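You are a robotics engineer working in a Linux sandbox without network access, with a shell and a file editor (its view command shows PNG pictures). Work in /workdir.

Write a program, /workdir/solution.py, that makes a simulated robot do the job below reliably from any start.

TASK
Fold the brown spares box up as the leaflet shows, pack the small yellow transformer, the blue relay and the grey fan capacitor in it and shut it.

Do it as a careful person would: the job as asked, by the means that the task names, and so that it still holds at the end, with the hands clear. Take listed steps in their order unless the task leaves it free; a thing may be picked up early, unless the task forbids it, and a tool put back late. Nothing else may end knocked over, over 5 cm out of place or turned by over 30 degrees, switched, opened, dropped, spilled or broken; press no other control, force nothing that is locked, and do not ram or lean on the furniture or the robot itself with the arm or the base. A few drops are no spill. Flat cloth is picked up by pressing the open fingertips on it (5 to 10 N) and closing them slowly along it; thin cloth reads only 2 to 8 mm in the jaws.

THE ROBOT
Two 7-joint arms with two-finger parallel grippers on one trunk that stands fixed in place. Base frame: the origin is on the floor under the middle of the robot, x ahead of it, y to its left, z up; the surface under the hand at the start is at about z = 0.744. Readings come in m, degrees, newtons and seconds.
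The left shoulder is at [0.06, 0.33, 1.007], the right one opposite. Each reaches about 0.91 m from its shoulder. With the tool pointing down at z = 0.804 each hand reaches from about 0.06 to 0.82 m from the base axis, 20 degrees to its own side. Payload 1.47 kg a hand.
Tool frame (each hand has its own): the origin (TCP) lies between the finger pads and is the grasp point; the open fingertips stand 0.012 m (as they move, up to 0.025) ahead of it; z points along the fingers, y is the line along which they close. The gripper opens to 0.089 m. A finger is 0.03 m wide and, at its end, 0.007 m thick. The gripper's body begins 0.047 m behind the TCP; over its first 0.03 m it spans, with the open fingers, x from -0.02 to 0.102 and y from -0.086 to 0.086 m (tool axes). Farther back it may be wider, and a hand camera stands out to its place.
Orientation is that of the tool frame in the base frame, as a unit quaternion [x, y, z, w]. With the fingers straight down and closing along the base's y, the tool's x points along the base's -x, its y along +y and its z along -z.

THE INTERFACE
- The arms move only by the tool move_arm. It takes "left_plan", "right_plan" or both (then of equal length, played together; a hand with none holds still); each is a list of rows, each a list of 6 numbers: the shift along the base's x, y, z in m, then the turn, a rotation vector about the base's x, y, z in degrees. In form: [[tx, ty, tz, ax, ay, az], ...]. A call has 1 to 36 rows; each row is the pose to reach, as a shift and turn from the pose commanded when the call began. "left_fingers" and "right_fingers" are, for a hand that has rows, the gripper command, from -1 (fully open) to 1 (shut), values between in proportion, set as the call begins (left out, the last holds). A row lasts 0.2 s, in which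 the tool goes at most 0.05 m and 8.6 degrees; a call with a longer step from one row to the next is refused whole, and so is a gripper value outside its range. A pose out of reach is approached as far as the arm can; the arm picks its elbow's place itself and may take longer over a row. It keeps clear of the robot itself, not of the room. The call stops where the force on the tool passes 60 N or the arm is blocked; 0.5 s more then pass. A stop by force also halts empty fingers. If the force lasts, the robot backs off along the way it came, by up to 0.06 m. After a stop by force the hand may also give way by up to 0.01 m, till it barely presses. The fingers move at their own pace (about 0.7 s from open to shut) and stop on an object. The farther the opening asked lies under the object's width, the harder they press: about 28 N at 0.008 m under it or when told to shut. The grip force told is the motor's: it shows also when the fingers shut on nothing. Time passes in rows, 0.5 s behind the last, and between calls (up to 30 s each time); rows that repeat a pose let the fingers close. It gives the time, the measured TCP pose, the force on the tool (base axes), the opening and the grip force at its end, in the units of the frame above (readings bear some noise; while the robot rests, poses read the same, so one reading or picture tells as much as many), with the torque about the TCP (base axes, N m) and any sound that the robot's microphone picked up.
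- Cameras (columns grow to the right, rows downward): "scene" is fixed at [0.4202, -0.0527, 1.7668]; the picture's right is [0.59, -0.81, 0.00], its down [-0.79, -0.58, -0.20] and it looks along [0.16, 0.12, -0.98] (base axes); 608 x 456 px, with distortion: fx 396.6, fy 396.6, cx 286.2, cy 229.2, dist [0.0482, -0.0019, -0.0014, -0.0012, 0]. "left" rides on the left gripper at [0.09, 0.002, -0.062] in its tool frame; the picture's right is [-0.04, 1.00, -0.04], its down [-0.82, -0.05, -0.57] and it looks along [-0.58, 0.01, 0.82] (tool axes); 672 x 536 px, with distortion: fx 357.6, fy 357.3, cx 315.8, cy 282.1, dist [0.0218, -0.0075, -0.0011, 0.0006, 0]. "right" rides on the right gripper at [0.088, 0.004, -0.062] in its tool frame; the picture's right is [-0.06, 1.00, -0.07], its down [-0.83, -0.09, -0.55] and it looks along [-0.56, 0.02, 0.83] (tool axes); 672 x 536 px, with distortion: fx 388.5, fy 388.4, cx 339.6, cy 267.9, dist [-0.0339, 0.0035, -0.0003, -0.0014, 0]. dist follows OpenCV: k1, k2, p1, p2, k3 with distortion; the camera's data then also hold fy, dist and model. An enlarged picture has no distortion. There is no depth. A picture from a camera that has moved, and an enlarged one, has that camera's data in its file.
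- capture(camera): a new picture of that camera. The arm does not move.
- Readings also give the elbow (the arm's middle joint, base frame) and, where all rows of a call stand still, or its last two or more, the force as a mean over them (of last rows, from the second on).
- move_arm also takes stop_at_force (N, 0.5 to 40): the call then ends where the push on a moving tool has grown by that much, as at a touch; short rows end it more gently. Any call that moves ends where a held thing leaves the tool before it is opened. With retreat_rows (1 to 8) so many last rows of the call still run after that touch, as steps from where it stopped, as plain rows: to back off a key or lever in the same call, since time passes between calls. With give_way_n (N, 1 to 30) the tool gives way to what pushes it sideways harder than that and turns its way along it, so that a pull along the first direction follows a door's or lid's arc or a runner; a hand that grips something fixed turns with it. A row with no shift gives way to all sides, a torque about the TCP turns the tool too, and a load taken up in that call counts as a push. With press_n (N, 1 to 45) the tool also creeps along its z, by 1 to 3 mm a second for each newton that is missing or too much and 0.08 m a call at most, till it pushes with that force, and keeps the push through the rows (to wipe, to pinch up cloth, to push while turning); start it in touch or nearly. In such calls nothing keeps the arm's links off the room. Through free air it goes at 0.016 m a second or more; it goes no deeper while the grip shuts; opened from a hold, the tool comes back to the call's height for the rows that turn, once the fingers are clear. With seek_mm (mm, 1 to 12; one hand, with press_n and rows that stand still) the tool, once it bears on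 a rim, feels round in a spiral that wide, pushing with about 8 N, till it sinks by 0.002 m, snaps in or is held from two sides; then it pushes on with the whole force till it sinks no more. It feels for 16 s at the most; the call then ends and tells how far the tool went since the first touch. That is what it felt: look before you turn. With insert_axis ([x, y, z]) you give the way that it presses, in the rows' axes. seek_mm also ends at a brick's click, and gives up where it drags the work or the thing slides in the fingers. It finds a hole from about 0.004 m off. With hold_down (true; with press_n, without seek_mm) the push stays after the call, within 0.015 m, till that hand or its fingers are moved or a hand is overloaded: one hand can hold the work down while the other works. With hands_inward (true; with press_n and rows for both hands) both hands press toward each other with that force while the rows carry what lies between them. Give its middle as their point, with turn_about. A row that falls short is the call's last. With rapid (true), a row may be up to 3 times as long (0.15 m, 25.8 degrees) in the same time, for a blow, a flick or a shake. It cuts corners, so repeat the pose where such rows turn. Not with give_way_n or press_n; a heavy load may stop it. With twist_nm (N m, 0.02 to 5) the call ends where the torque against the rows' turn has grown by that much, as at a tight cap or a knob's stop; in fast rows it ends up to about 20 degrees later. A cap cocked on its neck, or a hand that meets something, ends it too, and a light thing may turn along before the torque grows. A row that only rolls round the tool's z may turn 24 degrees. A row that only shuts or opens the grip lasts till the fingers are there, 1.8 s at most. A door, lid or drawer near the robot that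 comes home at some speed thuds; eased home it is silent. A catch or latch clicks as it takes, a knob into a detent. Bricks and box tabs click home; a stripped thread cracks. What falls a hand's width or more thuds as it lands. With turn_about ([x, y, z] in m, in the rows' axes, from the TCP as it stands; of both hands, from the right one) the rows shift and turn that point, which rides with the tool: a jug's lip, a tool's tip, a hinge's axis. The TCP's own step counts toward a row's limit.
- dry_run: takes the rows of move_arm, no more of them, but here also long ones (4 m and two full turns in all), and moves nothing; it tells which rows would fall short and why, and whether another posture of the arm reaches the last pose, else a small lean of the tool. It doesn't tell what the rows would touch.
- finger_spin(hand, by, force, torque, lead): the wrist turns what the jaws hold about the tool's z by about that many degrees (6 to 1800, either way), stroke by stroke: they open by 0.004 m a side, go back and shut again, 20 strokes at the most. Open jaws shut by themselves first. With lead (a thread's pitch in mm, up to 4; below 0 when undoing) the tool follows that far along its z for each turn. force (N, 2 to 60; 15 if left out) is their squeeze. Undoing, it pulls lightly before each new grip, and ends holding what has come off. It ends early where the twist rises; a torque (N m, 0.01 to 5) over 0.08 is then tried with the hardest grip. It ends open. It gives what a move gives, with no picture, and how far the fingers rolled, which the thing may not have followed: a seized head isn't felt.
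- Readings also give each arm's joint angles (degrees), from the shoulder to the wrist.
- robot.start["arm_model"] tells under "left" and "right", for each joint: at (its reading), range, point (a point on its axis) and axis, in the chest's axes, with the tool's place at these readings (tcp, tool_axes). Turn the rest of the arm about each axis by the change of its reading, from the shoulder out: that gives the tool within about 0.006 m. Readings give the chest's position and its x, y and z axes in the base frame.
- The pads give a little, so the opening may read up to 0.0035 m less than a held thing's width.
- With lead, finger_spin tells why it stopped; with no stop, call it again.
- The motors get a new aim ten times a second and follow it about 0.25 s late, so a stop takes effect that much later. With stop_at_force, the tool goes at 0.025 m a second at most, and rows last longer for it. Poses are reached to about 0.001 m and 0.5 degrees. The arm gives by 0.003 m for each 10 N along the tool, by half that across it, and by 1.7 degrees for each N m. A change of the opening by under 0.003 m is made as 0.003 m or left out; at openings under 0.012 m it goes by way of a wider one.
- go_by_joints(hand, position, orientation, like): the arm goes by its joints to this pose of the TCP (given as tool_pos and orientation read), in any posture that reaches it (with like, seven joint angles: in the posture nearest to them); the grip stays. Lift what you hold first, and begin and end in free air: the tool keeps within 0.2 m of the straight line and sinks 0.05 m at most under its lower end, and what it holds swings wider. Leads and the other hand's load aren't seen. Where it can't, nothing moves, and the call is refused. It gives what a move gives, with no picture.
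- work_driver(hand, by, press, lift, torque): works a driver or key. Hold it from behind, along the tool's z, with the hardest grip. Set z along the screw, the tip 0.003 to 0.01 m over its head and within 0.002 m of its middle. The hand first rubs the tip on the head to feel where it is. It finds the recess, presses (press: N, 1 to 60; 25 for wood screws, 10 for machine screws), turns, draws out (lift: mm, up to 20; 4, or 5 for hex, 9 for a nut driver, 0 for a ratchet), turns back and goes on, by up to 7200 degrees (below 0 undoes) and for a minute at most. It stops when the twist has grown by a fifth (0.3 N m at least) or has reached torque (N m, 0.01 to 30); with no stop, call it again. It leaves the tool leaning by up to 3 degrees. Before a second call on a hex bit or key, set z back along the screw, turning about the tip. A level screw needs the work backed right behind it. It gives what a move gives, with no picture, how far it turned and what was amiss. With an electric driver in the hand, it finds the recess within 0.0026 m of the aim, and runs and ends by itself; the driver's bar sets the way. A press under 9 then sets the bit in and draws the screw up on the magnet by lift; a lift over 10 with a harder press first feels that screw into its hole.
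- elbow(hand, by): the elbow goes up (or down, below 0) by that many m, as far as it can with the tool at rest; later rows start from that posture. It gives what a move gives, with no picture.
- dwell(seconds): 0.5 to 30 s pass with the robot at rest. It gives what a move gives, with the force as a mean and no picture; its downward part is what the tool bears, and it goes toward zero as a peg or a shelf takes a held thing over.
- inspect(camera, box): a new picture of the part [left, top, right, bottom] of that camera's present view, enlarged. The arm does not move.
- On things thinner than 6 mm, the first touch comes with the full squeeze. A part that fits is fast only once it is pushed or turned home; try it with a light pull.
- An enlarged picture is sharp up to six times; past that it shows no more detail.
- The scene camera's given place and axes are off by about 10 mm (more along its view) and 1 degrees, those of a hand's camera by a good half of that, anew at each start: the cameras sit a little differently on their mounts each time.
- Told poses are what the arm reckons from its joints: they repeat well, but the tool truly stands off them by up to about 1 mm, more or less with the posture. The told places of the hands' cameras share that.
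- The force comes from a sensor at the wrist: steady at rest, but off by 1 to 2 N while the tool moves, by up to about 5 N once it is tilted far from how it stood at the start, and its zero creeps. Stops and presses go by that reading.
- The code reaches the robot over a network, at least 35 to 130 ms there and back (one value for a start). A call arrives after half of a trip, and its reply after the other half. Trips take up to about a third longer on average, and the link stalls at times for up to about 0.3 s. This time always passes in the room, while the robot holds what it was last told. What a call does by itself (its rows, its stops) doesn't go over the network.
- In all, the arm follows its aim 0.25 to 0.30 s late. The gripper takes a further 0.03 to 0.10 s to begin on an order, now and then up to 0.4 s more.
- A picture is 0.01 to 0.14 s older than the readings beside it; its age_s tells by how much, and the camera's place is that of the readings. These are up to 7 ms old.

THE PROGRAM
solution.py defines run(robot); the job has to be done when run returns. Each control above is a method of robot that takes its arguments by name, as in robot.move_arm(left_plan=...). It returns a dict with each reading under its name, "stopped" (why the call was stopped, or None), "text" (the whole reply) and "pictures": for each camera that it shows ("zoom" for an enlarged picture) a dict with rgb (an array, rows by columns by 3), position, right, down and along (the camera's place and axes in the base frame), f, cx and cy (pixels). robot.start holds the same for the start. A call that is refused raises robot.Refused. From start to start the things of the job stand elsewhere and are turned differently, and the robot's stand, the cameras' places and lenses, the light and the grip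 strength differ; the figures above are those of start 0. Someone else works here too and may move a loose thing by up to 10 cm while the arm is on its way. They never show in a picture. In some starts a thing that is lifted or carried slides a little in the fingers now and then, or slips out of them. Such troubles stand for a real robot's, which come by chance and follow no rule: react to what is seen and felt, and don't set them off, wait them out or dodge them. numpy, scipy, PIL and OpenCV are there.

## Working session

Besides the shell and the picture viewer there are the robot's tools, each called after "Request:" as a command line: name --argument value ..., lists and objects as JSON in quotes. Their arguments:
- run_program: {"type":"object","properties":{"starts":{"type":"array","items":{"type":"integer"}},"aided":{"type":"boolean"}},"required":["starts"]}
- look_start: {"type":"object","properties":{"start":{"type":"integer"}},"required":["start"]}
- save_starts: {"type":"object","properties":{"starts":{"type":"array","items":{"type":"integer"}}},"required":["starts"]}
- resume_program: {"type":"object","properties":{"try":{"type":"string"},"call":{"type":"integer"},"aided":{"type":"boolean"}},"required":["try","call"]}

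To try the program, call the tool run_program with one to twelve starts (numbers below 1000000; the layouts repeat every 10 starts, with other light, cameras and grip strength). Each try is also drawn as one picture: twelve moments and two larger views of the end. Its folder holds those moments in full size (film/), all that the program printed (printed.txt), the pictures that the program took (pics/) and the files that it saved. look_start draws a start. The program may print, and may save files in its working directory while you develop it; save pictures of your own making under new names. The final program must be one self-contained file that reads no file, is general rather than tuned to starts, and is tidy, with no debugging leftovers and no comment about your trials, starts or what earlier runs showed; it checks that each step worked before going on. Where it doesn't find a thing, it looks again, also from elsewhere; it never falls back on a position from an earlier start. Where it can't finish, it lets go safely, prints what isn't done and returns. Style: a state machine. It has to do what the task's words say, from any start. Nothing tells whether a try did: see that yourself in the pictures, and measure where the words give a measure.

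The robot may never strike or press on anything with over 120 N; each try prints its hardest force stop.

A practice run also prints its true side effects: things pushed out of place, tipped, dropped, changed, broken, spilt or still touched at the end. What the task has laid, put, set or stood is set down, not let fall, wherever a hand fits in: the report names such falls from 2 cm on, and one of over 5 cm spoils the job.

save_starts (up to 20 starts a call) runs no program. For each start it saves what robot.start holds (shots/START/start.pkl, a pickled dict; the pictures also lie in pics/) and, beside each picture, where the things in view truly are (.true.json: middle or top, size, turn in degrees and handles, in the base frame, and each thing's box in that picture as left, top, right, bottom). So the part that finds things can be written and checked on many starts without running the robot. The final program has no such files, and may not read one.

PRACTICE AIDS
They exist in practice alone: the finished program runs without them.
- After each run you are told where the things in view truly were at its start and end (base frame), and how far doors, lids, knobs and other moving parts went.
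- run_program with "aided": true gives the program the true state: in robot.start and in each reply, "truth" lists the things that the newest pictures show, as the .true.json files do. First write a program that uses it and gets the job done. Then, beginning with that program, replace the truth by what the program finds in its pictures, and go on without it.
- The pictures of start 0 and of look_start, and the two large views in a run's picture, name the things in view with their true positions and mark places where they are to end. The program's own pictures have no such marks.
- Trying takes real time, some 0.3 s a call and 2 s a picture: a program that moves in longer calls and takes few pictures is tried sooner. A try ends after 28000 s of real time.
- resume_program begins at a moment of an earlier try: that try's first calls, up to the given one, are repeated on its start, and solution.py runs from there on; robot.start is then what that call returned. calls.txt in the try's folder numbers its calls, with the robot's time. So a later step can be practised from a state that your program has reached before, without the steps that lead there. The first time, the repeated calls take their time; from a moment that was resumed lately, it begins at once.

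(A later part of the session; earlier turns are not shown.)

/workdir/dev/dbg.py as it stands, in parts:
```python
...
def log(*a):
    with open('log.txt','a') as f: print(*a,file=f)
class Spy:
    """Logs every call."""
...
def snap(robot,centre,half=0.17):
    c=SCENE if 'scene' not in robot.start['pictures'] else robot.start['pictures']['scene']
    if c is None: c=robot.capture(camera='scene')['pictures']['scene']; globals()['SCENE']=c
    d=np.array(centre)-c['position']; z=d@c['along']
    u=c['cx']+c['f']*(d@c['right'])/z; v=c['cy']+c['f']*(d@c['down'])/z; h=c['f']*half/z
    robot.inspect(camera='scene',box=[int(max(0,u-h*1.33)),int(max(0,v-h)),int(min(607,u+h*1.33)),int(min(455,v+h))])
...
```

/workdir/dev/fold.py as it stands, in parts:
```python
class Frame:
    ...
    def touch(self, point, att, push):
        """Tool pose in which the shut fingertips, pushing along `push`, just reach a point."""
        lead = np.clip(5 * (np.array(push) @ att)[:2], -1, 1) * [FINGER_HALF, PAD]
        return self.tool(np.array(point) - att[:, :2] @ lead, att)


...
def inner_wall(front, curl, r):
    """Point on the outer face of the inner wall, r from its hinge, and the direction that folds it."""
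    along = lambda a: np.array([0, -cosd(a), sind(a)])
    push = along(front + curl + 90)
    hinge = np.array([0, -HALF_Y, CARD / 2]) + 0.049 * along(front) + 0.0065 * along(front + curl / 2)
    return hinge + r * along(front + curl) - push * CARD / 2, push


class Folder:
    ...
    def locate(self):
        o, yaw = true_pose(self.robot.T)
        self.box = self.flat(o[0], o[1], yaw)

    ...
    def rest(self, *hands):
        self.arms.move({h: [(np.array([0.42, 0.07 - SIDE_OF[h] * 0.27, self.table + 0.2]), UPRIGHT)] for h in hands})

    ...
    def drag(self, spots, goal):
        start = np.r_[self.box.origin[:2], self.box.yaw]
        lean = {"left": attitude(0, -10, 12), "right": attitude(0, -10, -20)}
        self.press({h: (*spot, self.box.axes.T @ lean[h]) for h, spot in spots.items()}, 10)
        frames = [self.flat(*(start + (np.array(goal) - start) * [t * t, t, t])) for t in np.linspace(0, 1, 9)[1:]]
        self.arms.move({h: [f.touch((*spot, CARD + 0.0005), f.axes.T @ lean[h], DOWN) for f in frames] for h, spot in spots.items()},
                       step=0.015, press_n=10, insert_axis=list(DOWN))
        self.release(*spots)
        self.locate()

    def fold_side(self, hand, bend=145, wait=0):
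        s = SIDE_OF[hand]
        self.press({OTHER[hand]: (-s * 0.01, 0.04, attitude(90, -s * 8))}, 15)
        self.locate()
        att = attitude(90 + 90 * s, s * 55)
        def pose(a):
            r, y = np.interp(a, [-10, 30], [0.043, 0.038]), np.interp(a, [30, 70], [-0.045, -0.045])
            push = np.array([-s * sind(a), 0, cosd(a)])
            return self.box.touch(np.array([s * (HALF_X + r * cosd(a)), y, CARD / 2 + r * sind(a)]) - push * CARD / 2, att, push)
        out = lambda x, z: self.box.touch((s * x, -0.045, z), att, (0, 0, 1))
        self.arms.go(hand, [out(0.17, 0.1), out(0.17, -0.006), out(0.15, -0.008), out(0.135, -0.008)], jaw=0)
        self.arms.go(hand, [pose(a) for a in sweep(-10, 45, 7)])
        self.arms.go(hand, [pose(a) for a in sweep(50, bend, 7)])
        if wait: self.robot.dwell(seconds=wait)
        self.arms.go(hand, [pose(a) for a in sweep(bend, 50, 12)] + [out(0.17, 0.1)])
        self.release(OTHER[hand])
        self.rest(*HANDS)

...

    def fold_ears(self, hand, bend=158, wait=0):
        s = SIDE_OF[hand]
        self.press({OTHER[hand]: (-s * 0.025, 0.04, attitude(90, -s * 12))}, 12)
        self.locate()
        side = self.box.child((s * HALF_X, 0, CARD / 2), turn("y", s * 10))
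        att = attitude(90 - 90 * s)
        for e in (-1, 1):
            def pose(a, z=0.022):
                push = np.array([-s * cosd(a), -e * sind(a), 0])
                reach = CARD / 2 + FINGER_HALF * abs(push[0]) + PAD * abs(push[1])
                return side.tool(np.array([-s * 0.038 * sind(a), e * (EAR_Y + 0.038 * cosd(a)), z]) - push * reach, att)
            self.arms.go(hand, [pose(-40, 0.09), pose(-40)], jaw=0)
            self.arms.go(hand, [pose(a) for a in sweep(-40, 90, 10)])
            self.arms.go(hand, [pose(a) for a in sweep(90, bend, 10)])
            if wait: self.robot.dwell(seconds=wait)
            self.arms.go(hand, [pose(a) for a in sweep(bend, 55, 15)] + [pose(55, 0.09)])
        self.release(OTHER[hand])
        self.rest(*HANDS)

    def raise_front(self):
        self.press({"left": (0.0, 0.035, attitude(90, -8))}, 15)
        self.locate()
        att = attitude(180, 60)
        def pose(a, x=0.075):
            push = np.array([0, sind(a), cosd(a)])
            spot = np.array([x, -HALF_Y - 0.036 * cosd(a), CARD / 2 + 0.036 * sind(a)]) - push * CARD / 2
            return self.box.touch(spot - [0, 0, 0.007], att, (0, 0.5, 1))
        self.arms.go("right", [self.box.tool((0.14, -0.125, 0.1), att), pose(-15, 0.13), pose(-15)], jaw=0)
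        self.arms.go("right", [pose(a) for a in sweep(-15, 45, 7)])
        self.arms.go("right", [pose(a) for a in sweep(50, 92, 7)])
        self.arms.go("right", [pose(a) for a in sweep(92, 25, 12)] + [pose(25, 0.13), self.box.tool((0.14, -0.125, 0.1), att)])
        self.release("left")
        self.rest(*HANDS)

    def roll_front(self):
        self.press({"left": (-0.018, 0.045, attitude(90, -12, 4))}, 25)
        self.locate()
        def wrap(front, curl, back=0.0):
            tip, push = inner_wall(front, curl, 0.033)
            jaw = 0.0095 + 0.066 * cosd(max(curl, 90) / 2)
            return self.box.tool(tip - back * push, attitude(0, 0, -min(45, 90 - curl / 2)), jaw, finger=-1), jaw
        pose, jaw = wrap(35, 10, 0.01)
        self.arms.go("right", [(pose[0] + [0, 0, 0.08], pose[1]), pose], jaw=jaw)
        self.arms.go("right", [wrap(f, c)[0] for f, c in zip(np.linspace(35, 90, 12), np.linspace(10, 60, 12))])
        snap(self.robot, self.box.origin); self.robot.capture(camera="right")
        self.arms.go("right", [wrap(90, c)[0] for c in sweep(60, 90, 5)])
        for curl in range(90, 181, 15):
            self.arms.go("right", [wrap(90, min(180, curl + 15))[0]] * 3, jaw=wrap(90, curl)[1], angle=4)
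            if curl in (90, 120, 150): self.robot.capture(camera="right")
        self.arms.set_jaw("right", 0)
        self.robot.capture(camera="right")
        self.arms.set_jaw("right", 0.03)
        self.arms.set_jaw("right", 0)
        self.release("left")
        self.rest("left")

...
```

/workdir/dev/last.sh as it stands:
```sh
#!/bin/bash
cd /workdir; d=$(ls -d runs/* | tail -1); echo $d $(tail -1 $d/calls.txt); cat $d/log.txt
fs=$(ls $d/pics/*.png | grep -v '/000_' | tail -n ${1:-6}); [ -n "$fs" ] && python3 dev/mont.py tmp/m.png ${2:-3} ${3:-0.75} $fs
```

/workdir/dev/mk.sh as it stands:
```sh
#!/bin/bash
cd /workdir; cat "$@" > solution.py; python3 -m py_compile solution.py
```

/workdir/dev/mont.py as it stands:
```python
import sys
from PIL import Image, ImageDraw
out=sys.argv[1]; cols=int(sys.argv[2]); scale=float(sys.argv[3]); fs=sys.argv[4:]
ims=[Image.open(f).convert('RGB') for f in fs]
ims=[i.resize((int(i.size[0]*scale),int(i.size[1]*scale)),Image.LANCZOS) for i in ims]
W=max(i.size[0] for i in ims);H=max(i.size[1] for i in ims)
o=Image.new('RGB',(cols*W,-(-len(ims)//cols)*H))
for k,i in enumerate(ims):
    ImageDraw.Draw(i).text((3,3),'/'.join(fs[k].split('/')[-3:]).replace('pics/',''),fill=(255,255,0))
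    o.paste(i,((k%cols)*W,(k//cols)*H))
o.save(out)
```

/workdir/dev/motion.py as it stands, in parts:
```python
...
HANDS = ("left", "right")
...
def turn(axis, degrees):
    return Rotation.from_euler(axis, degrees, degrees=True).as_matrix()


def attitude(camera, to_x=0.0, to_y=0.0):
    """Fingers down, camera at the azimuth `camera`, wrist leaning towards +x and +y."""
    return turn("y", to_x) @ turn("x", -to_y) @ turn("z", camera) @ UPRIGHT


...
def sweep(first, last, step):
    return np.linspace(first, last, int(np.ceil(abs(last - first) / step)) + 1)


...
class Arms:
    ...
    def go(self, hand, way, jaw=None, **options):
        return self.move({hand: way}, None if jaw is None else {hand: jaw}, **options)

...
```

View /workdir/tmp/m.png

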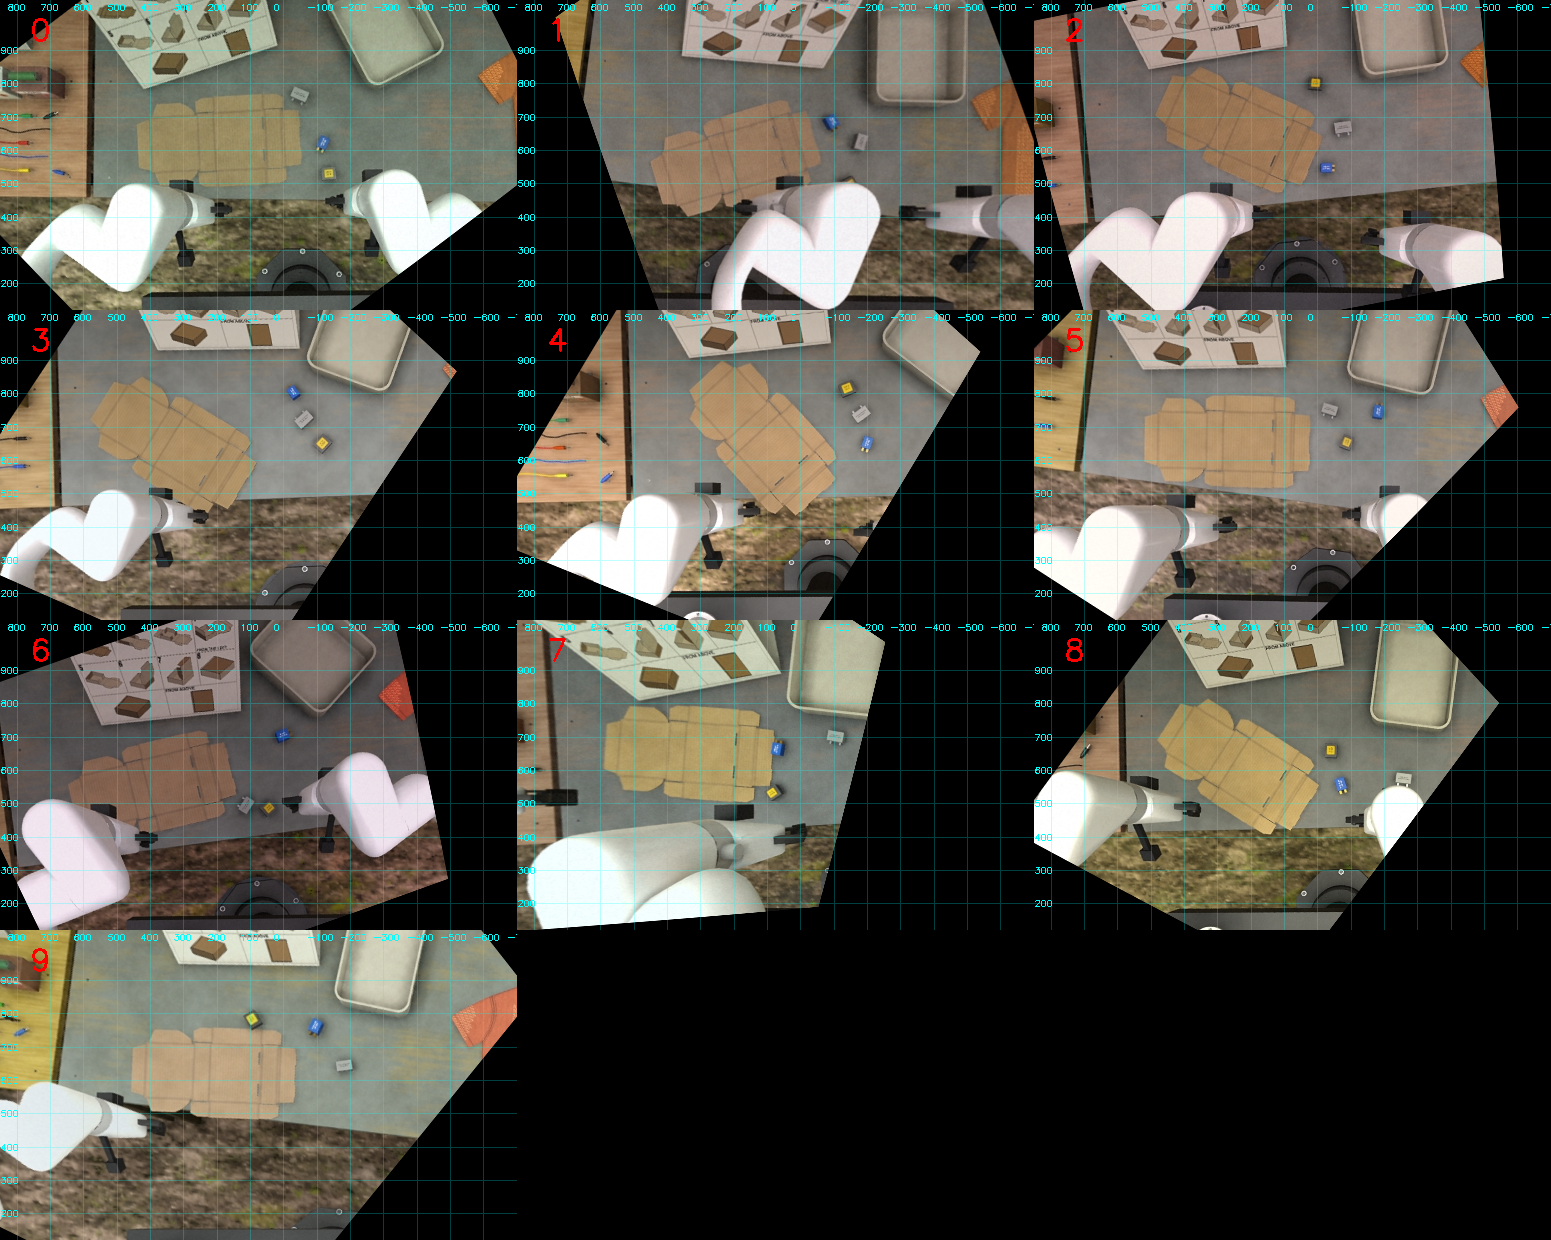

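```bash
cd /workdir && python3 - <<'E'
s=open('dev/fold.py').read()
s=s.replace("[t * t, t, t]","[t * t if goal[0] < start[0] else t, t, t]")
s=s.replace('(-0.018, 0.045, attitude(90, -12, 4))}, 25)','(0, 0.04, attitude(90, 0, 12))}, 15)')
s=s.replace("wrap(35, 10, 0.01)","wrap(38, 5, 0.006)").replace("np.linspace(35, 90, 12), np.linspace(10, 60, 12)","np.linspace(38, 90, 12), np.linspace(5, 60, 12)")
open('dev/fold.py','w').write(s)
E
cat > dev/e5.py <<'E'
def run(robot):
    robot=Spy(robot); f=Folder(robot); a=f.arms
    try:
        for i in range(3):
            f.drag({'left':(0,0.24),'right':(0.0,0.04)},(f.edge+0.07,0.09,0))
            if abs(f.box.yaw)<5: break
        f.rest(*HANDS)
        f.roll_front()
    except Trouble as e: log('TROUBLE',e)
    snap(robot,f.box.origin)
E
dev/mk.sh dev/motion.py dev/dbg.py dev/fold.py dev/e5.py
```

```text
(no output)
```

Request:
resume_program --try "runs/019_start0" --call 95 --aided true

```text
start 0: the program ran to its end; ended at 297 s after 37 calls; force stops 0; side effects: spares front is still touched; spares roll is still touched; spares inner is still touched; picture: runs/021_start0/film.png
truly, at the start (base frame, m): brown spares box middle [0.628, 0.159, 0.745], turned 2.0 degrees; small yellow transformer middle [0.524, -0.102, 0.754], turned -86.0 degrees; brown spares box inside top [0.628, 0.161, 0.747], turned 2.0 degrees; blue relay middle [0.61, -0.086, 0.755], turned 155.0 degrees; grey fan capacitor middle [0.753, -0.02, 0.753], turned 65.0 degrees; brown spares box left side middle [0.517, 0.155, 0.745], turned to 0.0 degrees (shut 90.0, open 0.0); brown spares box left back ear middle [0.514, 0.255, 0.745], turned to 0.0 degrees (shut 90.0, open 0.0); brown spares box left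 front ear middle [0.521, 0.053, 0.745], turned to -0.0 degrees (shut 90.0, open 0.0); brown spares box left lid wing middle [0.521, 0.354, 0.745], turned to 0.0 degrees (shut 90.0, open 0.0); brown spares box back wall middle [0.624, 0.26, 0.745], turned to -0.0 degrees (shut 90.0, open 0.0); brown spares box inner wall middle [0.633, 0.004, 0.745], turned to 0.0 degrees (shut 90.0, open 0.0); brown spares box front wall middle [0.631, 0.058, 0.745], turned to -0.0 degrees (shut 90.0, open 0.0); brown spares box lid middle [0.621, 0.355, 0.745], turned to 0.0 degrees (shut 90.0, open 0.0); brown spares box wall top middle [0.632, 0.031, 0.745], turned to -0.0 degrees (shut 90.0, open 0.0); brown spares box lid flap middle [0.618, 0.446, 0.745], turned to 0.0 degrees (shut 90.0, open 0.0); brown spares box right side middle [0.738, 0.163, 0.745], turned to 0.0 degrees (shut 90.0, open 0.0)
truly, at the end (base frame, m): brown spares box middle [0.525, 0.094, 0.745], turned -3.0 degrees; small yellow transformer middle [0.534, -0.4, 0.754], turned 0.0 degrees; brown spares box inside top [0.525, 0.095, 0.747], turned -3.0 degrees; blue relay middle [0.535, -0.32, 0.755], turned 180.0 degrees; grey fan capacitor middle [0.534, -0.241, 0.753], turned 90.0 degrees; brown spares box wall top middle [0.521, 0.016, 0.797], turned to 1.2 degrees (shut 90.0, open 0.0); brown spares box inner wall middle [0.521, 0.018, 0.824], turned to 5.2 degrees (shut 90.0, open 0.0); brown spares box front wall middle [0.521, 0.016, 0.769], turned to 88.3 degrees (shut 90.0, open 0.0); brown spares box right front ear middle [0.587, 0.017, 0.777], turned to 89.6 degrees (shut 90.0, open 0.0); brown spares box left front ear middle [0.451, 0.024, 0.779], turned to 88.8 degrees (shut 90.0, open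 0.0); brown spares box right side middle [0.619, 0.089, 0.768], turned to 72.5 degrees (shut 90.0, open 0.0); brown spares box left side middle [0.429, 0.099, 0.767], turned to 66.0 degrees (shut 90.0, open 0.0); brown spares box right back ear middle [0.597, 0.163, 0.776], turned to 89.4 degrees (shut 90.0, open 0.0); brown spares box left back ear middle [0.457, 0.177, 0.778], turned to 76.0 degrees (shut 90.0, open 0.0); brown spares box back wall middle [0.53, 0.194, 0.745], turned to -0.0 degrees (shut 90.0, open 0.0); brown spares box left lid wing middle [0.435, 0.298, 0.745], turned to 0.1 degrees (shut 90.0, open 0.0)
truly, parts that move: brown spares box left side turns from 90 (shut) to 0 (open) degrees: 0 at the start, 0 to 66.1 on the way, 66 at the end; brown spares box left back ear turns from 90 (shut) to 0 (open) degrees: 0 at the start, 0 to 76.4 on the way, 76 at the end; brown spares box left front ear turns from 90 (shut) to 0 (open) degrees: -0 at the start, -0 to 93.4 on the way, 88.8 at the end; brown spares box left lid wing turns from 90 (shut) to 0 (open) degrees: 0 at the start, 0 to 0.1 on the way, 0.1 at the end; brown spares box back wall turns from 90 (shut) to 0 (open) degrees: -0 at the start, -0 to -0 on the way, -0 at the end; brown spares box inner wall turns from 90 (shut) to 0 (open) degrees: 0 at the start, -0.1 to 13.5 on the way, 5.2 at the end; brown spares box front wall turns from 90 (shut) to 0 (open) degrees: -0 at the start, -0 to 91.4 on the way, 88.3 at the end; brown spares box lid turns from 90 (shut) to 0 (open) degrees: 0 at the start, 0 to 0 on the way, 0 at the end
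```

```bash
cd /workdir && dev/last.sh 7 4 0.65
```

```text
runs/021_start0 132 296.5 s inspect
1 moveLR t240 LS66 RS72 RFE90 LBE76 RBE90 FW40 box(448,96,745)y-88t0
2 moveLR t241 box(449,97,745)y-88t0 Fl(-1.7,1.2,7.4) Fr(-1.2,-1.3,7.7)
3 moveLR t247 RFE89 RBE89 FW38 box(506,99,745)y-18t0 Fl(4.4,0.3,10.0) Fr(-1.8,0.2,9.1)
4 moveLR t248 LFE76 box(506,97,745)y-17t0
5 moveLR t250
6 moveLR t252
7 moveLR t253 box(507,98,745)y-17t0 Fl(-1.6,1.2,8.0) Fr(-1.9,-2.0,7.8)
8 moveLR t256 FW37 box(520,94,745)y-4t0 Fl(4.2,1.8,9.6) Fr(-2.6,-0.1,9.5)
9 moveLR t257 box(520,92,745)y-4t0
10 moveLR t258
11 moveLR t261
12 moveL t265
13 moveL t266 box(523,90,745)y-3t0 Fl(-2.4,0.8,12.4)
14 moveR t269 FW34 Fl(-2.2,0.3,15.2)
15 moveR t272 LFE82 FW73 box(523,91,745)y-3t0 Fl(-2.1,0.6,14.5) Fr(-0.5,-3.2,1.0)
16 capt t-1
17 insp t-1
18 capt t-1
19 moveR t274 FW75 box(524,92,745)y-3t0 Fl(-1.8,2.8,14.8) Fr(-2.8,-6.4,10.7)
20 moveR t276 FW74 WT7 IW6 Fl(-1.6,3.1,14.9) Fr(-0.2,-3.1,9.7)
21 capt t-1
22 moveR t277 LFE83 FW76 WT9 IW9 Fl(-1.3,3.1,14.6) Fr(-1.1,-2.3,10.0)
23 moveR t279 LFE84 FW78 WT11 IW10 Fl(-1.2,3.1,14.7) Fr(-0.4,-1.7,9.0)
24 capt t-1
25 moveR t280 LFE86 FW81 WT12 IW11 Fl(-1.2,3.1,14.7) Fr(0.2,-0.9,10.0)
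26 moveR t282 LFE87 FW83 WT14 IW13 Fl(-1.1,3.0,14.7) Fr(0.3,-0.6,10.4)
27 capt t-1
28 moveR t283 LFE89 FW86 IW14 Fl(-1.1,3.0,14.5) Fr(0.6,0.1,11.6)
29 moveR t285 LFE92 RFE90 FW89 WT9 IW10 Fl(-0.8,3.1,14.3) Fr(-2.0,-2.6,15.1) Gr12.5/7N
30 moveR t286 LFE93 RFE94 FW91 WT5 IW6 Fl(-0.6,3.1,14.2) Fr(-3.0,-4.3,17.3) Gr7.6/21N
31 capt t-1 RFE93
32 moveR t289 LFE89 RFE90 FW88 IW5 box(525,92,745)y-3t0 Fl(-1.0,3.1,14.6) Fr(-0.2,-1.0,1.8)
33 moveR t291 FW89 WT1 IW7 Fl(-0.8,3.1,14.4) Fr(-2.0,-2.0,3.1) Gr4.0/26N
34 moveL t292 FW88 IW6 box(525,94,745)y-3t0 Fr(0.4,0.0,2.2) Gr3.6/25N
35 moveL t294 IW5 Fr(0.2,0.1,1.7) Gr3.6/25N
36 moveL t296 Fr(0.5,0.5,2.1) Gr3.6/26N
37 insp t-1
```

View /workdir/tmp/m.png

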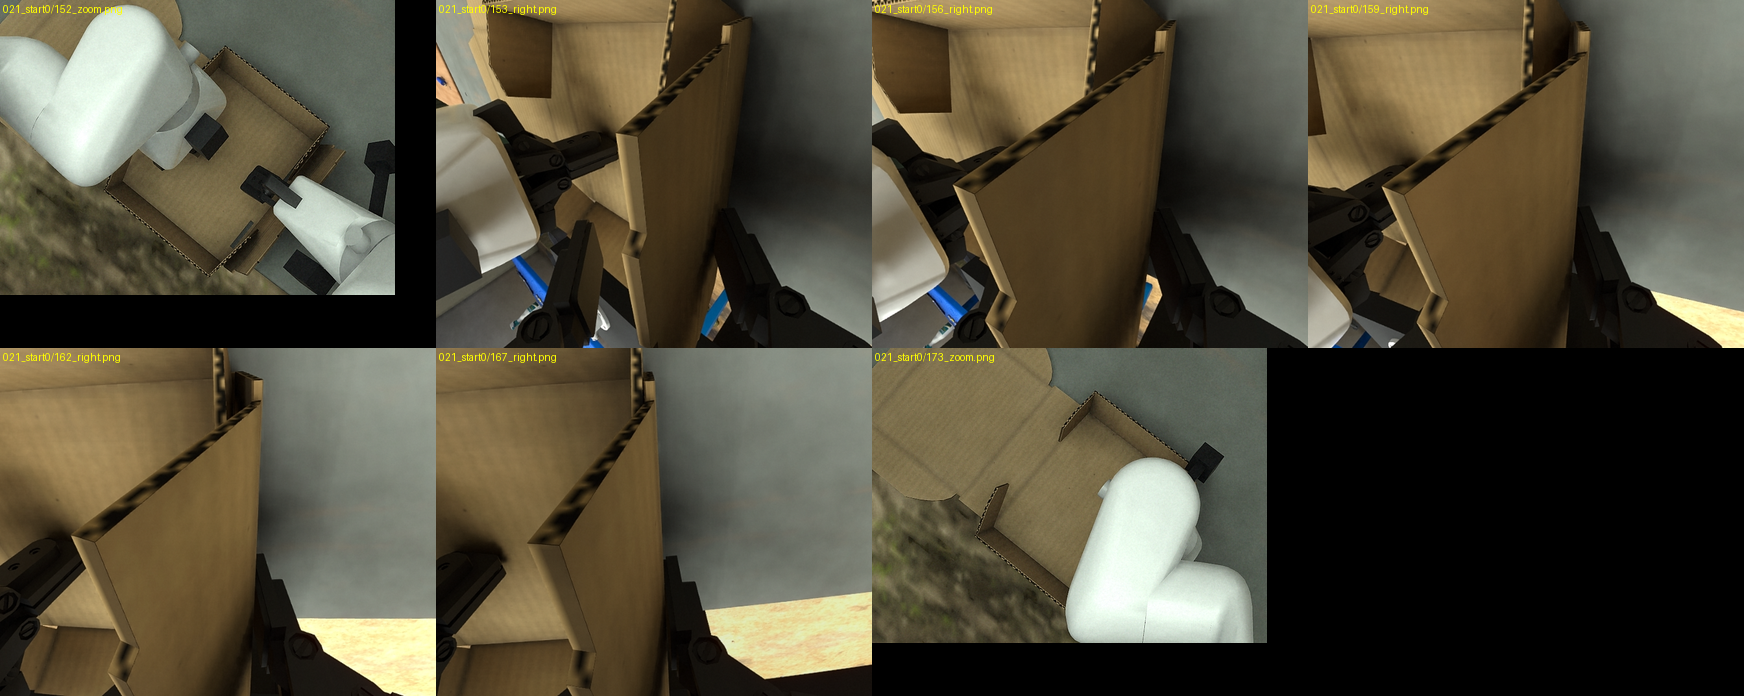

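```bash
cd /workdir && python3 - <<'E'
s=open('dev/fold.py').read()
i=s.index("        pose, jaw = wrap(38"); j=s.index("        snap(self.robot, self.box.origin); self.robot.capture")
s=s[:i]+'''        def nudge(front, curl, back=0.0, up=0.0):
            tip, push = inner_wall(front, curl, 0.03)
            return self.box.touch(tip + [0, -back, up], attitude(0, 0, -55 + curl / 3), push)
        self.arms.go("right", [nudge(25, 0, 0.035, 0.09), nudge(25, 0, 0.035), nudge(25, 0)], jaw=0)
        way = [nudge(f, np.interp(f, [50, 90], [0, 50])) for f in sweep(25, 90, 6)] + [nudge(90, c) for c in sweep(55, 92, 6)]
        self.arms.go("right", way[:12])
        self.arms.go("right", way[12:])
        self.robot.dwell(seconds=4)
        self.robot.capture(camera="right")
        self.arms.go("right", way[:4:-2] + [nudge(45, 30, 0.025)])
        pose, jaw = wrap(45, 30, 0.035)
        self.arms.go("right", [self.arms.aim["right"]] * 2 + [pose], jaw=jaw)
        self.arms.go("right", [wrap(f, c)[0] for f, c in zip(np.linspace(45, 90, 10), np.linspace(30, 65, 10))], step=0.01)
'''+s[j:]
s=s.replace("sweep(60, 90, 5)","sweep(65, 90, 5)").replace("snap(self.robot, self.box.origin); ","")
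open('dev/fold.py','w').write(s)
E
cat > dev/e5.py <<'E'
def run(robot):
    robot=Spy(robot); f=Folder(robot); a=f.arms
    try:
        f.roll_front()
    except Trouble as e: log('TROUBLE',e)
    snap(robot,f.box.origin)
E
dev/mk.sh dev/motion.py dev/dbg.py dev/fold.py dev/e5.py
```

```text
(no output)
```

Request:
resume_program --try "runs/021_start0" --call 106 --aided true

```text
start 0: the program ran to its end; ended at 316 s after 31 calls; force stops 0; side effects: spares front is still touched; spares roll is still touched; spares inner is still touched; picture: runs/022_start0/film.png
truly, at the start (base frame, m): brown spares box middle [0.628, 0.159, 0.745], turned 2.0 degrees; small yellow transformer middle [0.524, -0.102, 0.754], turned -86.0 degrees; brown spares box inside top [0.628, 0.161, 0.747], turned 2.0 degrees; blue relay middle [0.61, -0.086, 0.755], turned 155.0 degrees; grey fan capacitor middle [0.753, -0.02, 0.753], turned 65.0 degrees; brown spares box left side middle [0.517, 0.155, 0.745], turned to 0.0 degrees (shut 90.0, open 0.0); brown spares box left back ear middle [0.514, 0.255, 0.745], turned to 0.0 degrees (shut 90.0, open 0.0); brown spares box left front ear middle [0.521, 0.053, 0.745], turned to -0.0 degrees (shut 90.0, open 0.0); brown spares box left lid wing middle [0.521, 0.354, 0.745], turned to 0.0 degrees (shut 90.0, open 0.0); brown spares box back wall middle [0.624, 0.26, 0.745], turned to -0.0 degrees (shut 90.0, open 0.0); brown spares box inner wall middle [0.633, 0.004, 0.745], turned to 0.0 degrees (shut 90.0, open 0.0); brown spares box front wall middle [0.631, 0.058, 0.745], turned to -0.0 degrees (shut 90.0, open 0.0); brown spares box lid middle [0.621, 0.355, 0.745], turned to 0.0 degrees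 (shut 90.0, open 0.0); brown spares box wall top middle [0.632, 0.031, 0.745], turned to -0.0 degrees (shut 90.0, open 0.0); brown spares box lid flap middle [0.618, 0.446, 0.745], turned to 0.0 degrees (shut 90.0, open 0.0); brown spares box right side middle [0.738, 0.163, 0.745], turned to 0.0 degrees (shut 90.0, open 0.0)
truly, at the end (base frame, m): brown spares box middle [0.525, 0.09, 0.745], turned -3.0 degrees; small yellow transformer middle [0.534, -0.4, 0.754], turned 0.0 degrees; brown spares box inside top [0.525, 0.092, 0.747], turned -3.0 degrees; blue relay middle [0.535, -0.32, 0.755], turned 180.0 degrees; grey fan capacitor middle [0.534, -0.241, 0.753], turned 90.0 degrees; brown spares box wall top middle [0.521, 0.025, 0.793], turned to 70.9 degrees (shut 90.0, open 0.0); brown spares box inner wall middle [0.523, 0.052, 0.798], turned to -0.6 degrees (shut 90.0, open 0.0); brown spares box front wall middle [0.521, 0.018, 0.769], turned to 99.4 degrees (shut 90.0, open 0.0); brown spares box right front ear middle [0.598, 0.037, 0.773], turned to 144.0 degrees (shut 90.0, open 0.0); brown spares box left front ear middle [0.446, 0.045, 0.773], turned to 144.0 degrees (shut 90.0, open 0.0); brown spares box right side middle [0.617, 0.085, 0.769], turned to 75.5 degrees (shut 90.0, open 0.0); brown spares box left side middle [0.432, 0.096, 0.769], turned to 75.5 degrees (shut 90.0, open 0.0); brown spares box right back ear middle [0.595, 0.16, 0.775], turned to 89.4 degrees (shut 90.0, open 0.0); brown spares box left back ear middle [0.462, 0.174, 0.775], turned to 76.0 degrees (shut 90.0, open 0.0); brown spares box back wall middle [0.53, 0.191, 0.745], turned to 0.0 degrees (shut 90.0, open 0.0); brown spares box left lid wing middle [0.436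, 0.295, 0.745], turned to 0.1 degrees (shut 90.0, open 0.0)
truly, parts that move: brown spares box left side turns from 90 (shut) to 0 (open) degrees: 0 at the start, 0 to 80 on the way, 75.5 at the end; brown spares box left back ear turns from 90 (shut) to 0 (open) degrees: 0 at the start, 0 to 76.4 on the way, 76 at the end; brown spares box left front ear turns from 90 (shut) to 0 (open) degrees: -0 at the start, -0 to 157.9 on the way, 144 at the end; brown spares box left lid wing turns from 90 (shut) to 0 (open) degrees: 0 at the start, 0 to 0.1 on the way, 0.1 at the end; brown spares box back wall turns from 90 (shut) to 0 (open) degrees: -0 at the start, -0 to -0 on the way, 0 at the end; brown spares box inner wall turns from 90 (shut) to 0 (open) degrees: 0 at the start, -3.4 to 13.5 on the way, -0.6 at the end; brown spares box front wall turns from 90 (shut) to 0 (open) degrees: -0 at the start, -0 to 106.9 on the way, 99.4 at the end; brown spares box lid turns from 90 (shut) to 0 (open) degrees: 0 at the start, 0 to 0 on the way, -0 at the end
```

```bash
cd /workdir && dev/last.sh 7 4 0.55
```

```text
runs/022_start0 137 316.3 s inspect
1 moveL t265 LS66 RS72 LFE76 RFE89 LBE76 RBE89 FW37 box(520,92,745)y-4t0
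2 moveL t266 box(523,90,745)y-3t0 Fl(-2.4,1.0,12.8)
3 moveR t269 Fl(-2.2,0.4,14.3)
4 moveR t272 LS65 LFE122 RFE138 FW101 WT12 IW9 box(524,91,745)y-3t0 Fl(-1.6,0.9,14.5) Fr(-0.4,-4.0,0.1)
5 moveR t275 LS63 RS66 LFE139 RFE148 FW106 WT38 IW12 Fl(-1.5,1.6,14.4) Fr(-0.1,-1.2,5.3)
6 dwel t279 LS61 RS64 LFE137 RFE144 FW107 Fl(-1.3,1.5,14.2) Fr(0.3,-0.7,5.1)
7 capt t-1
8 moveR t282 LS59 LFE78 RFE90 FW61 WT20 IW2 Fl(-1.3,1.4,14.4)
9 moveR t284 Fl(-1.5,1.6,14.7)
10 moveR t287 LS61 RS66 LFE119 RFE122 FW101 WT30 IW6 Fl(-1.4,1.7,14.2) Fr(1.2,-2.0,1.7)
11 capt t-1
12 moveR t289 LS66 LFE133 RFE133 FW103 WT44 IW11 Fl(-0.9,1.3,14.1) Fr(0.6,1.0,7.6) Gr57.1/4N
13 moveR t290 LS69 RS69 LFE140 RFE140 FW104 WT49 IW12 Fl(-1.3,1.5,15.1) Fr(-0.7,-0.3,10.5) Gr57.8/4N
14 capt t-1
15 moveR t292 LS70 RS70 LFE144 RFE144 WT51 IW13 Fl(-0.9,1.5,15.1) Fr(-5.6,-2.3,20.5) Gr52.5/7N
16 moveR t294 LS71 RS71 LFE146 RFE146 WT53 Fl(-0.4,1.3,14.7) Fr(-8.1,-0.6,28.8) Gr45.9/9N
17 capt t-1
18 moveR t295 LS72 RS72 LFE148 RFE148 WT55 Fl(-0.0,1.2,14.4) Fr(-9.2,2.5,36.8) Gr38.0/10N
19 moveR t297 LS73 RS73 LFE150 RFE150 FW102 WT58 IW14 box(525,91,745)y-3t0 Fl(0.6,1.5,14.0) Fr(-10.3,4.1,42.0) Gr30.4/12N
20 capt t-1
21 moveR t299 LS77 RS77 LFE155 RFE154 FW99 WT70 IW7 Fl(0.0,3.5,15.5) Fr(-9.1,2.3,44.6) Gr20.8/8N
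22 moveR t301 LS79 RS79 LFE156 RFE156 FW98 WT78 IW-1 Fl(0.2,3.1,15.8) Fr(-7.9,2.4,44.7) Gr11.2/8N
23 moveR t307 LS80 RS80 LFE158 RFE157 FW97 WT82 IW-3 box(525,90,745)y-3t0 Fl(0.3,1.5,15.7) Fr(-3.0,6.8,42.8) Gr1.3/8N
24 capt t-1
25 moveR t308 LS75 RS75 LFE143 RFE143 FW99 WT71 IW-1 Fl(0.1,2.0,15.7) Fr(-2.0,1.1,33.8) Gr39.6/17N
26 moveR t309 LFE144 RFE144 Fl(0.1,1.6,15.4) Fr(-0.8,0.2,30.0) Gr39.6/17N
27 moveL t311 Fr(-1.4,-0.1,30.4) Gr39.6/18N
28 moveL t313 Fr(-1.3,-0.1,30.3) Gr39.6/17N
29 moveL t316 LS76 RS76 Fr(-1.2,0.1,30.2) Gr39.6/18N
30 capt t-1
31 insp t-1
```

View /workdir/tmp/m.png

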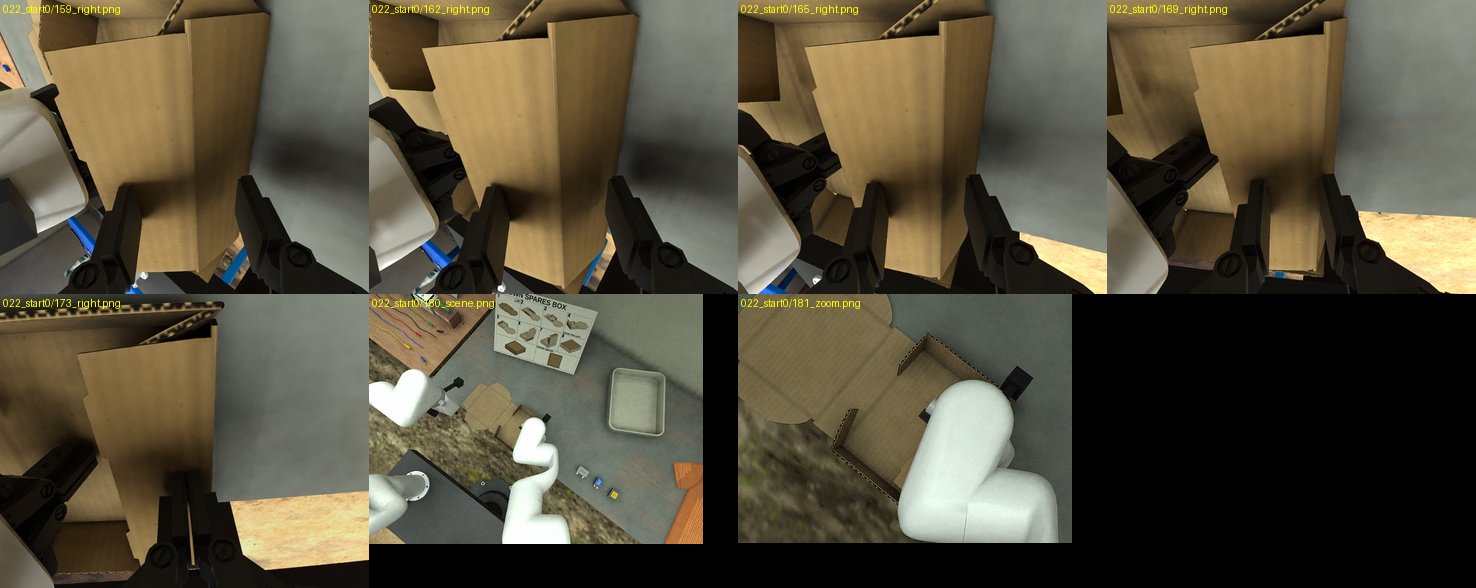

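```bash
cd /workdir && python3 - <<'E'
s=open('dev/fold.py').read()
s=s.replace("bend=145, wait=0","bend=170, wait=4").replace("bend=158, wait=0","bend=155, wait=4")
s=s.replace("""        self.arms.go(hand, [pose(a) for a in sweep(50, bend, 7)])
""","""        self.arms.go(hand, [pose(a) for a in sweep(50, 145, 7)])
        for a in range(150, bend + 1, 5): self.arms.go(hand, [pose(a)] * 2)
""")
s=s.replace('turn("y", s * 10))','turn("y", s * 0))')
s=s.replace("along(front + curl / 2)","along(front + min(0.8 * curl, 90))")
open('dev/fold.py','w').write(s)
E
cat > dev/e5.py <<'E'
def run(robot):
    robot=Spy(robot); f=Folder(robot); a=f.arms
    try:
        f.fold_side('right'); f.locate(); f.fold_side('left',165); f.locate(); snap(robot,f.box.origin)
    except Trouble as e: log('TROUBLE',e)
E
dev/mk.sh dev/motion.py dev/dbg.py dev/fold.py dev/e5.py
```

```text
(no output)
```

Request:
resume_program --try "runs/018_start0" --call 36 --aided true

```text
start 0: the program ran to its end; ended at 147 s after 31 calls; force stops 0; side effects: none; picture: runs/023_start0/film.png
truly, at the start (base frame, m): brown spares box middle [0.628, 0.159, 0.745], turned 2.0 degrees; small yellow transformer middle [0.524, -0.102, 0.754], turned -86.0 degrees; brown spares box inside top [0.628, 0.161, 0.747], turned 2.0 degrees; blue relay middle [0.61, -0.086, 0.755], turned 155.0 degrees; grey fan capacitor middle [0.753, -0.02, 0.753], turned 65.0 degrees; brown spares box left side middle [0.517, 0.155, 0.745], turned to 0.0 degrees (shut 90.0, open 0.0); brown spares box left back ear middle [0.514, 0.255, 0.745], turned to 0.0 degrees (shut 90.0, open 0.0); brown spares box left front ear middle [0.521, 0.053, 0.745], turned to -0.0 degrees (shut 90.0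, open 0.0); brown spares box left lid wing middle [0.521, 0.354, 0.745], turned to 0.0 degrees (shut 90.0, open 0.0); brown spares box back wall middle [0.624, 0.26, 0.745], turned to -0.0 degrees (shut 90.0, open 0.0); brown spares box inner wall middle [0.633, 0.004, 0.745], turned to 0.0 degrees (shut 90.0, open 0.0); brown spares box front wall middle [0.631, 0.058, 0.745], turned to -0.0 degrees (shut 90.0, open 0.0); brown spares box lid middle [0.621, 0.355, 0.745], turned to 0.0 degrees (shut 90.0, open 0.0); brown spares box wall top middle [0.632, 0.031, 0.745], turned to -0.0 degrees (shut 90.0, open 0.0); brown spares box lid flap middle [0.618, 0.446, 0.745], turned to 0.0 degrees (shut 90.0, open 0.0); brown spares box right side middle [0.738, 0.163, 0.745], turned to 0.0 degrees (shut 90.0, open 0.0)
truly, at the end (base frame, m): brown spares box middle [0.445, 0.096, 0.745], turned -88.0 degrees; small yellow transformer middle [0.534, -0.4, 0.754], turned 0.0 degrees; brown spares box inside top [0.447, 0.096, 0.747], turned -88.0 degrees; blue relay middle [0.535, -0.32, 0.755], turned 180.0 degrees; grey fan capacitor middle [0.534, -0.241, 0.753], turned 90.0 degrees; brown spares box left side middle [0.442, 0.182, 0.769], turned to 90.9 degrees (shut 90.0, open 0.0); brown spares box left front ear middle [0.343, 0.194, 0.769], turned to -31.1 degrees (shut 90.0, open 0.0); brown spares box left back ear middle [0.538, 0.199, 0.769], turned to -31.1 degrees (shut 90.0, open 0.0); brown spares box right front ear middle [0.352, -0.011, 0.77], turned to -38.4 degrees (shut 90.0, open 0.0); brown spares box right side middle [0.448, 0.011, 0.769], turned to 93.1 degrees (shut 90.0, open 0.0); brown spares box right back ear middle [0.543, -0.003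, 0.77], turned to -38.5 degrees (shut 90.0, open 0.0); brown spares box front wall middle [0.344, 0.093, 0.745], turned to -0.0 degrees (shut 90.0, open 0.0); brown spares box left lid wing middle [0.641, 0.203, 0.745], turned to 0.0 degrees (shut 90.0, open 0.0); brown spares box wall top middle [0.317, 0.092, 0.745], turned to -0.0 degrees (shut 90.0, open 0.0); brown spares box back wall middle [0.546, 0.099, 0.745], turned to -0.0 degrees (shut 90.0, open 0.0); brown spares box inner wall middle [0.29, 0.091, 0.745], turned to -0.0 degrees (shut 90.0, open 0.0)
truly, parts that move: brown spares box left side turns from 90 (shut) to 0 (open) degrees: 0 at the start, 0 to 155.7 on the way, 90.9 at the end; brown spares box left back ear turns from 90 (shut) to 0 (open) degrees: 0 at the start, -61.7 to 0 on the way, -31.1 at the end; brown spares box left front ear turns from 90 (shut) to 0 (open) degrees: -0 at the start, -61.7 to -0 on the way, -31.1 at the end; brown spares box left lid wing turns from 90 (shut) to 0 (open) degrees: 0 at the start, 0 to 0 on the way, 0 at the end; brown spares box back wall turns from 90 (shut) to 0 (open) degrees: -0 at the start, -1 to -0 on the way, -0 at the end; brown spares box inner wall turns from 90 (shut) to 0 (open) degrees: 0 at the start, 0 to 0 on the way, -0 at the end; brown spares box front wall turns from 90 (shut) to 0 (open) degrees: -0 at the start, -0 to -0 on the way, -0 at the end; brown spares box lid turns from 90 (shut) to 0 (open) degrees: 0 at the start, -0.1 to 0 on the way, 0 at the end
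```

```bash
cd /workdir && dev/last.sh 1 1 0.8
```

```text
runs/023_start0 67 147.2 s inspect
1 moveL t80 box(444,96,745)y-88t0
2 moveL t82 box(447,95,745)y-88t0 Fl(-2.7,1.7,13.1)
3 moveR t86 Fl(-1.0,1.3,13.7)
4 moveR t88 RS39 box(447,96,745)y-89t0 Fl(-1.4,2.8,15.8) Fr(-0.2,-4.4,-2.4)
5 moveR t92 RS137 RFE-5 RBE-4 box(448,97,745)y-89t0 Fl(-0.6,3.5,15.3) Fr(-0.2,-6.2,4.0)
6 moveR t93 RS140 RFE-11 RBE-11 Fl(-0.1,3.6,15.1) Fr(-1.3,-7.1,6.2)
7 moveR t94 RS143 RFE-19 RBE-19 box(448,97,745)y-90t0 Fl(0.8,4.0,14.7) Fr(-2.4,-7.6,9.3)
8 moveR t95 RS146 RFE-26 RBE-26 box(448,98,745)y-90t0 Fl(0.8,3.6,15.0) Fr(-2.9,-7.9,11.6)
9 moveR t96 RS149 RFE-36 RBE-36 BW-1 box(449,98,745)y-90t1 Fl(1.1,3.0,14.3) Fr(-3.4,-7.1,13.9)
10 moveR t97 RS158 RFE-68 RBE-68 BW0 box(449,98,745)y-90t0 Fl(1.7,3.0,14.0) Fr(-1.0,-3.5,9.8)
11 dwel t102 RFE-71 RBE-71 Fl(1.4,3.1,14.1) Fr(-1.1,-3.7,10.2)
12 moveR t106 RS93 RFE-38 RBE-38 Fl(0.5,3.4,14.8)
13 moveL t107 box(445,98,745)y-90t0
14 moveL t108
15 moveLR t112
16 moveR t115
17 moveR t116 box(447,100,745)y-90t0 Fr(-2.1,-2.0,11.8)
18 moveL t121 Fr(-2.1,-1.9,14.2)
19 moveL t123 LS42 box(448,99,745)y-90t0 Fl(-0.3,3.4,-2.8) Fr(-1.4,-2.8,14.6)
20 moveL t127 LS137 LFE-5 LBE-5 box(448,98,745)y-89t0 Fl(-0.5,5.9,4.4) Fr(-0.7,-3.3,14.4)
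21 moveL t128 LS140 LFE-11 LBE-11 box(449,98,745)y-89t0 Fl(-0.8,6.6,6.5) Fr(-0.4,-3.4,14.6)
22 moveL t129 LS144 LFE-20 LBE-20 box(449,97,745)y-89t0 Fl(-1.4,6.4,10.6) Fr(-0.1,-3.4,14.4)
23 moveL t130 LS147 LFE-28 LBE-28 BW-1 box(449,97,745)y-89t1 Fl(-1.8,6.4,12.5) Fr(0.0,-3.2,14.7)
24 moveL t131 LS150 LFE-38 LBE-38 box(450,97,745)y-88t2 Fl(-1.8,5.8,14.9) Fr(0.0,-3.0,15.2)
25 dwel t136 LS156 LFE-62 LBE-62 BW0 box(449,97,745)y-88t0 Fl(0.0,2.3,10.2) Fr(0.7,-2.4,14.2)
26 moveL t140 LS91 LFE-31 LBE-31 Fr(0.7,-2.2,14.2)
27 moveR t142 box(445,96,745)y-88t0
28 moveR t143
29 moveLR t147
30 capt t-1
31 insp t-1
```

```bash
cd /workdir && python3 - <<'E'
s=open('dev/fold.py').read()
s=s.replace("[pose(-40, 0.09), pose(-40)]","[pose(-58, 0.09), pose(-58)]").replace("sweep(-40, 90, 10)","sweep(-58, 90, 10)")
s=s.replace("""sweep(50, 92, 7)])
""","""sweep(50, 96, 7)])
        self.robot.dwell(seconds=4)
""")
open('dev/fold.py','w').write(s)
E
cat > dev/e5.py <<'E'
def run(robot):
    robot=Spy(robot); f=Folder(robot); a=f.arms
    try:
        f.fold_ears('right'); f.locate(); f.fold_ears('left'); f.locate()
        f.raise_front(); f.locate()
        for i in range(3):
            f.drag({'left':(0,0.24),'right':(0.0,0.04)},(f.edge+0.07,0.09,0))
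            if abs(f.box.yaw)<5: break
        f.rest(*HANDS); log('roll')
        f.roll_front()
    except Trouble as e: log('TROUBLE',e)
    snap(robot,f.box.origin)
E
dev/mk.sh dev/motion.py dev/dbg.py dev/fold.py dev/e5.py
```

```text
(no output)
```

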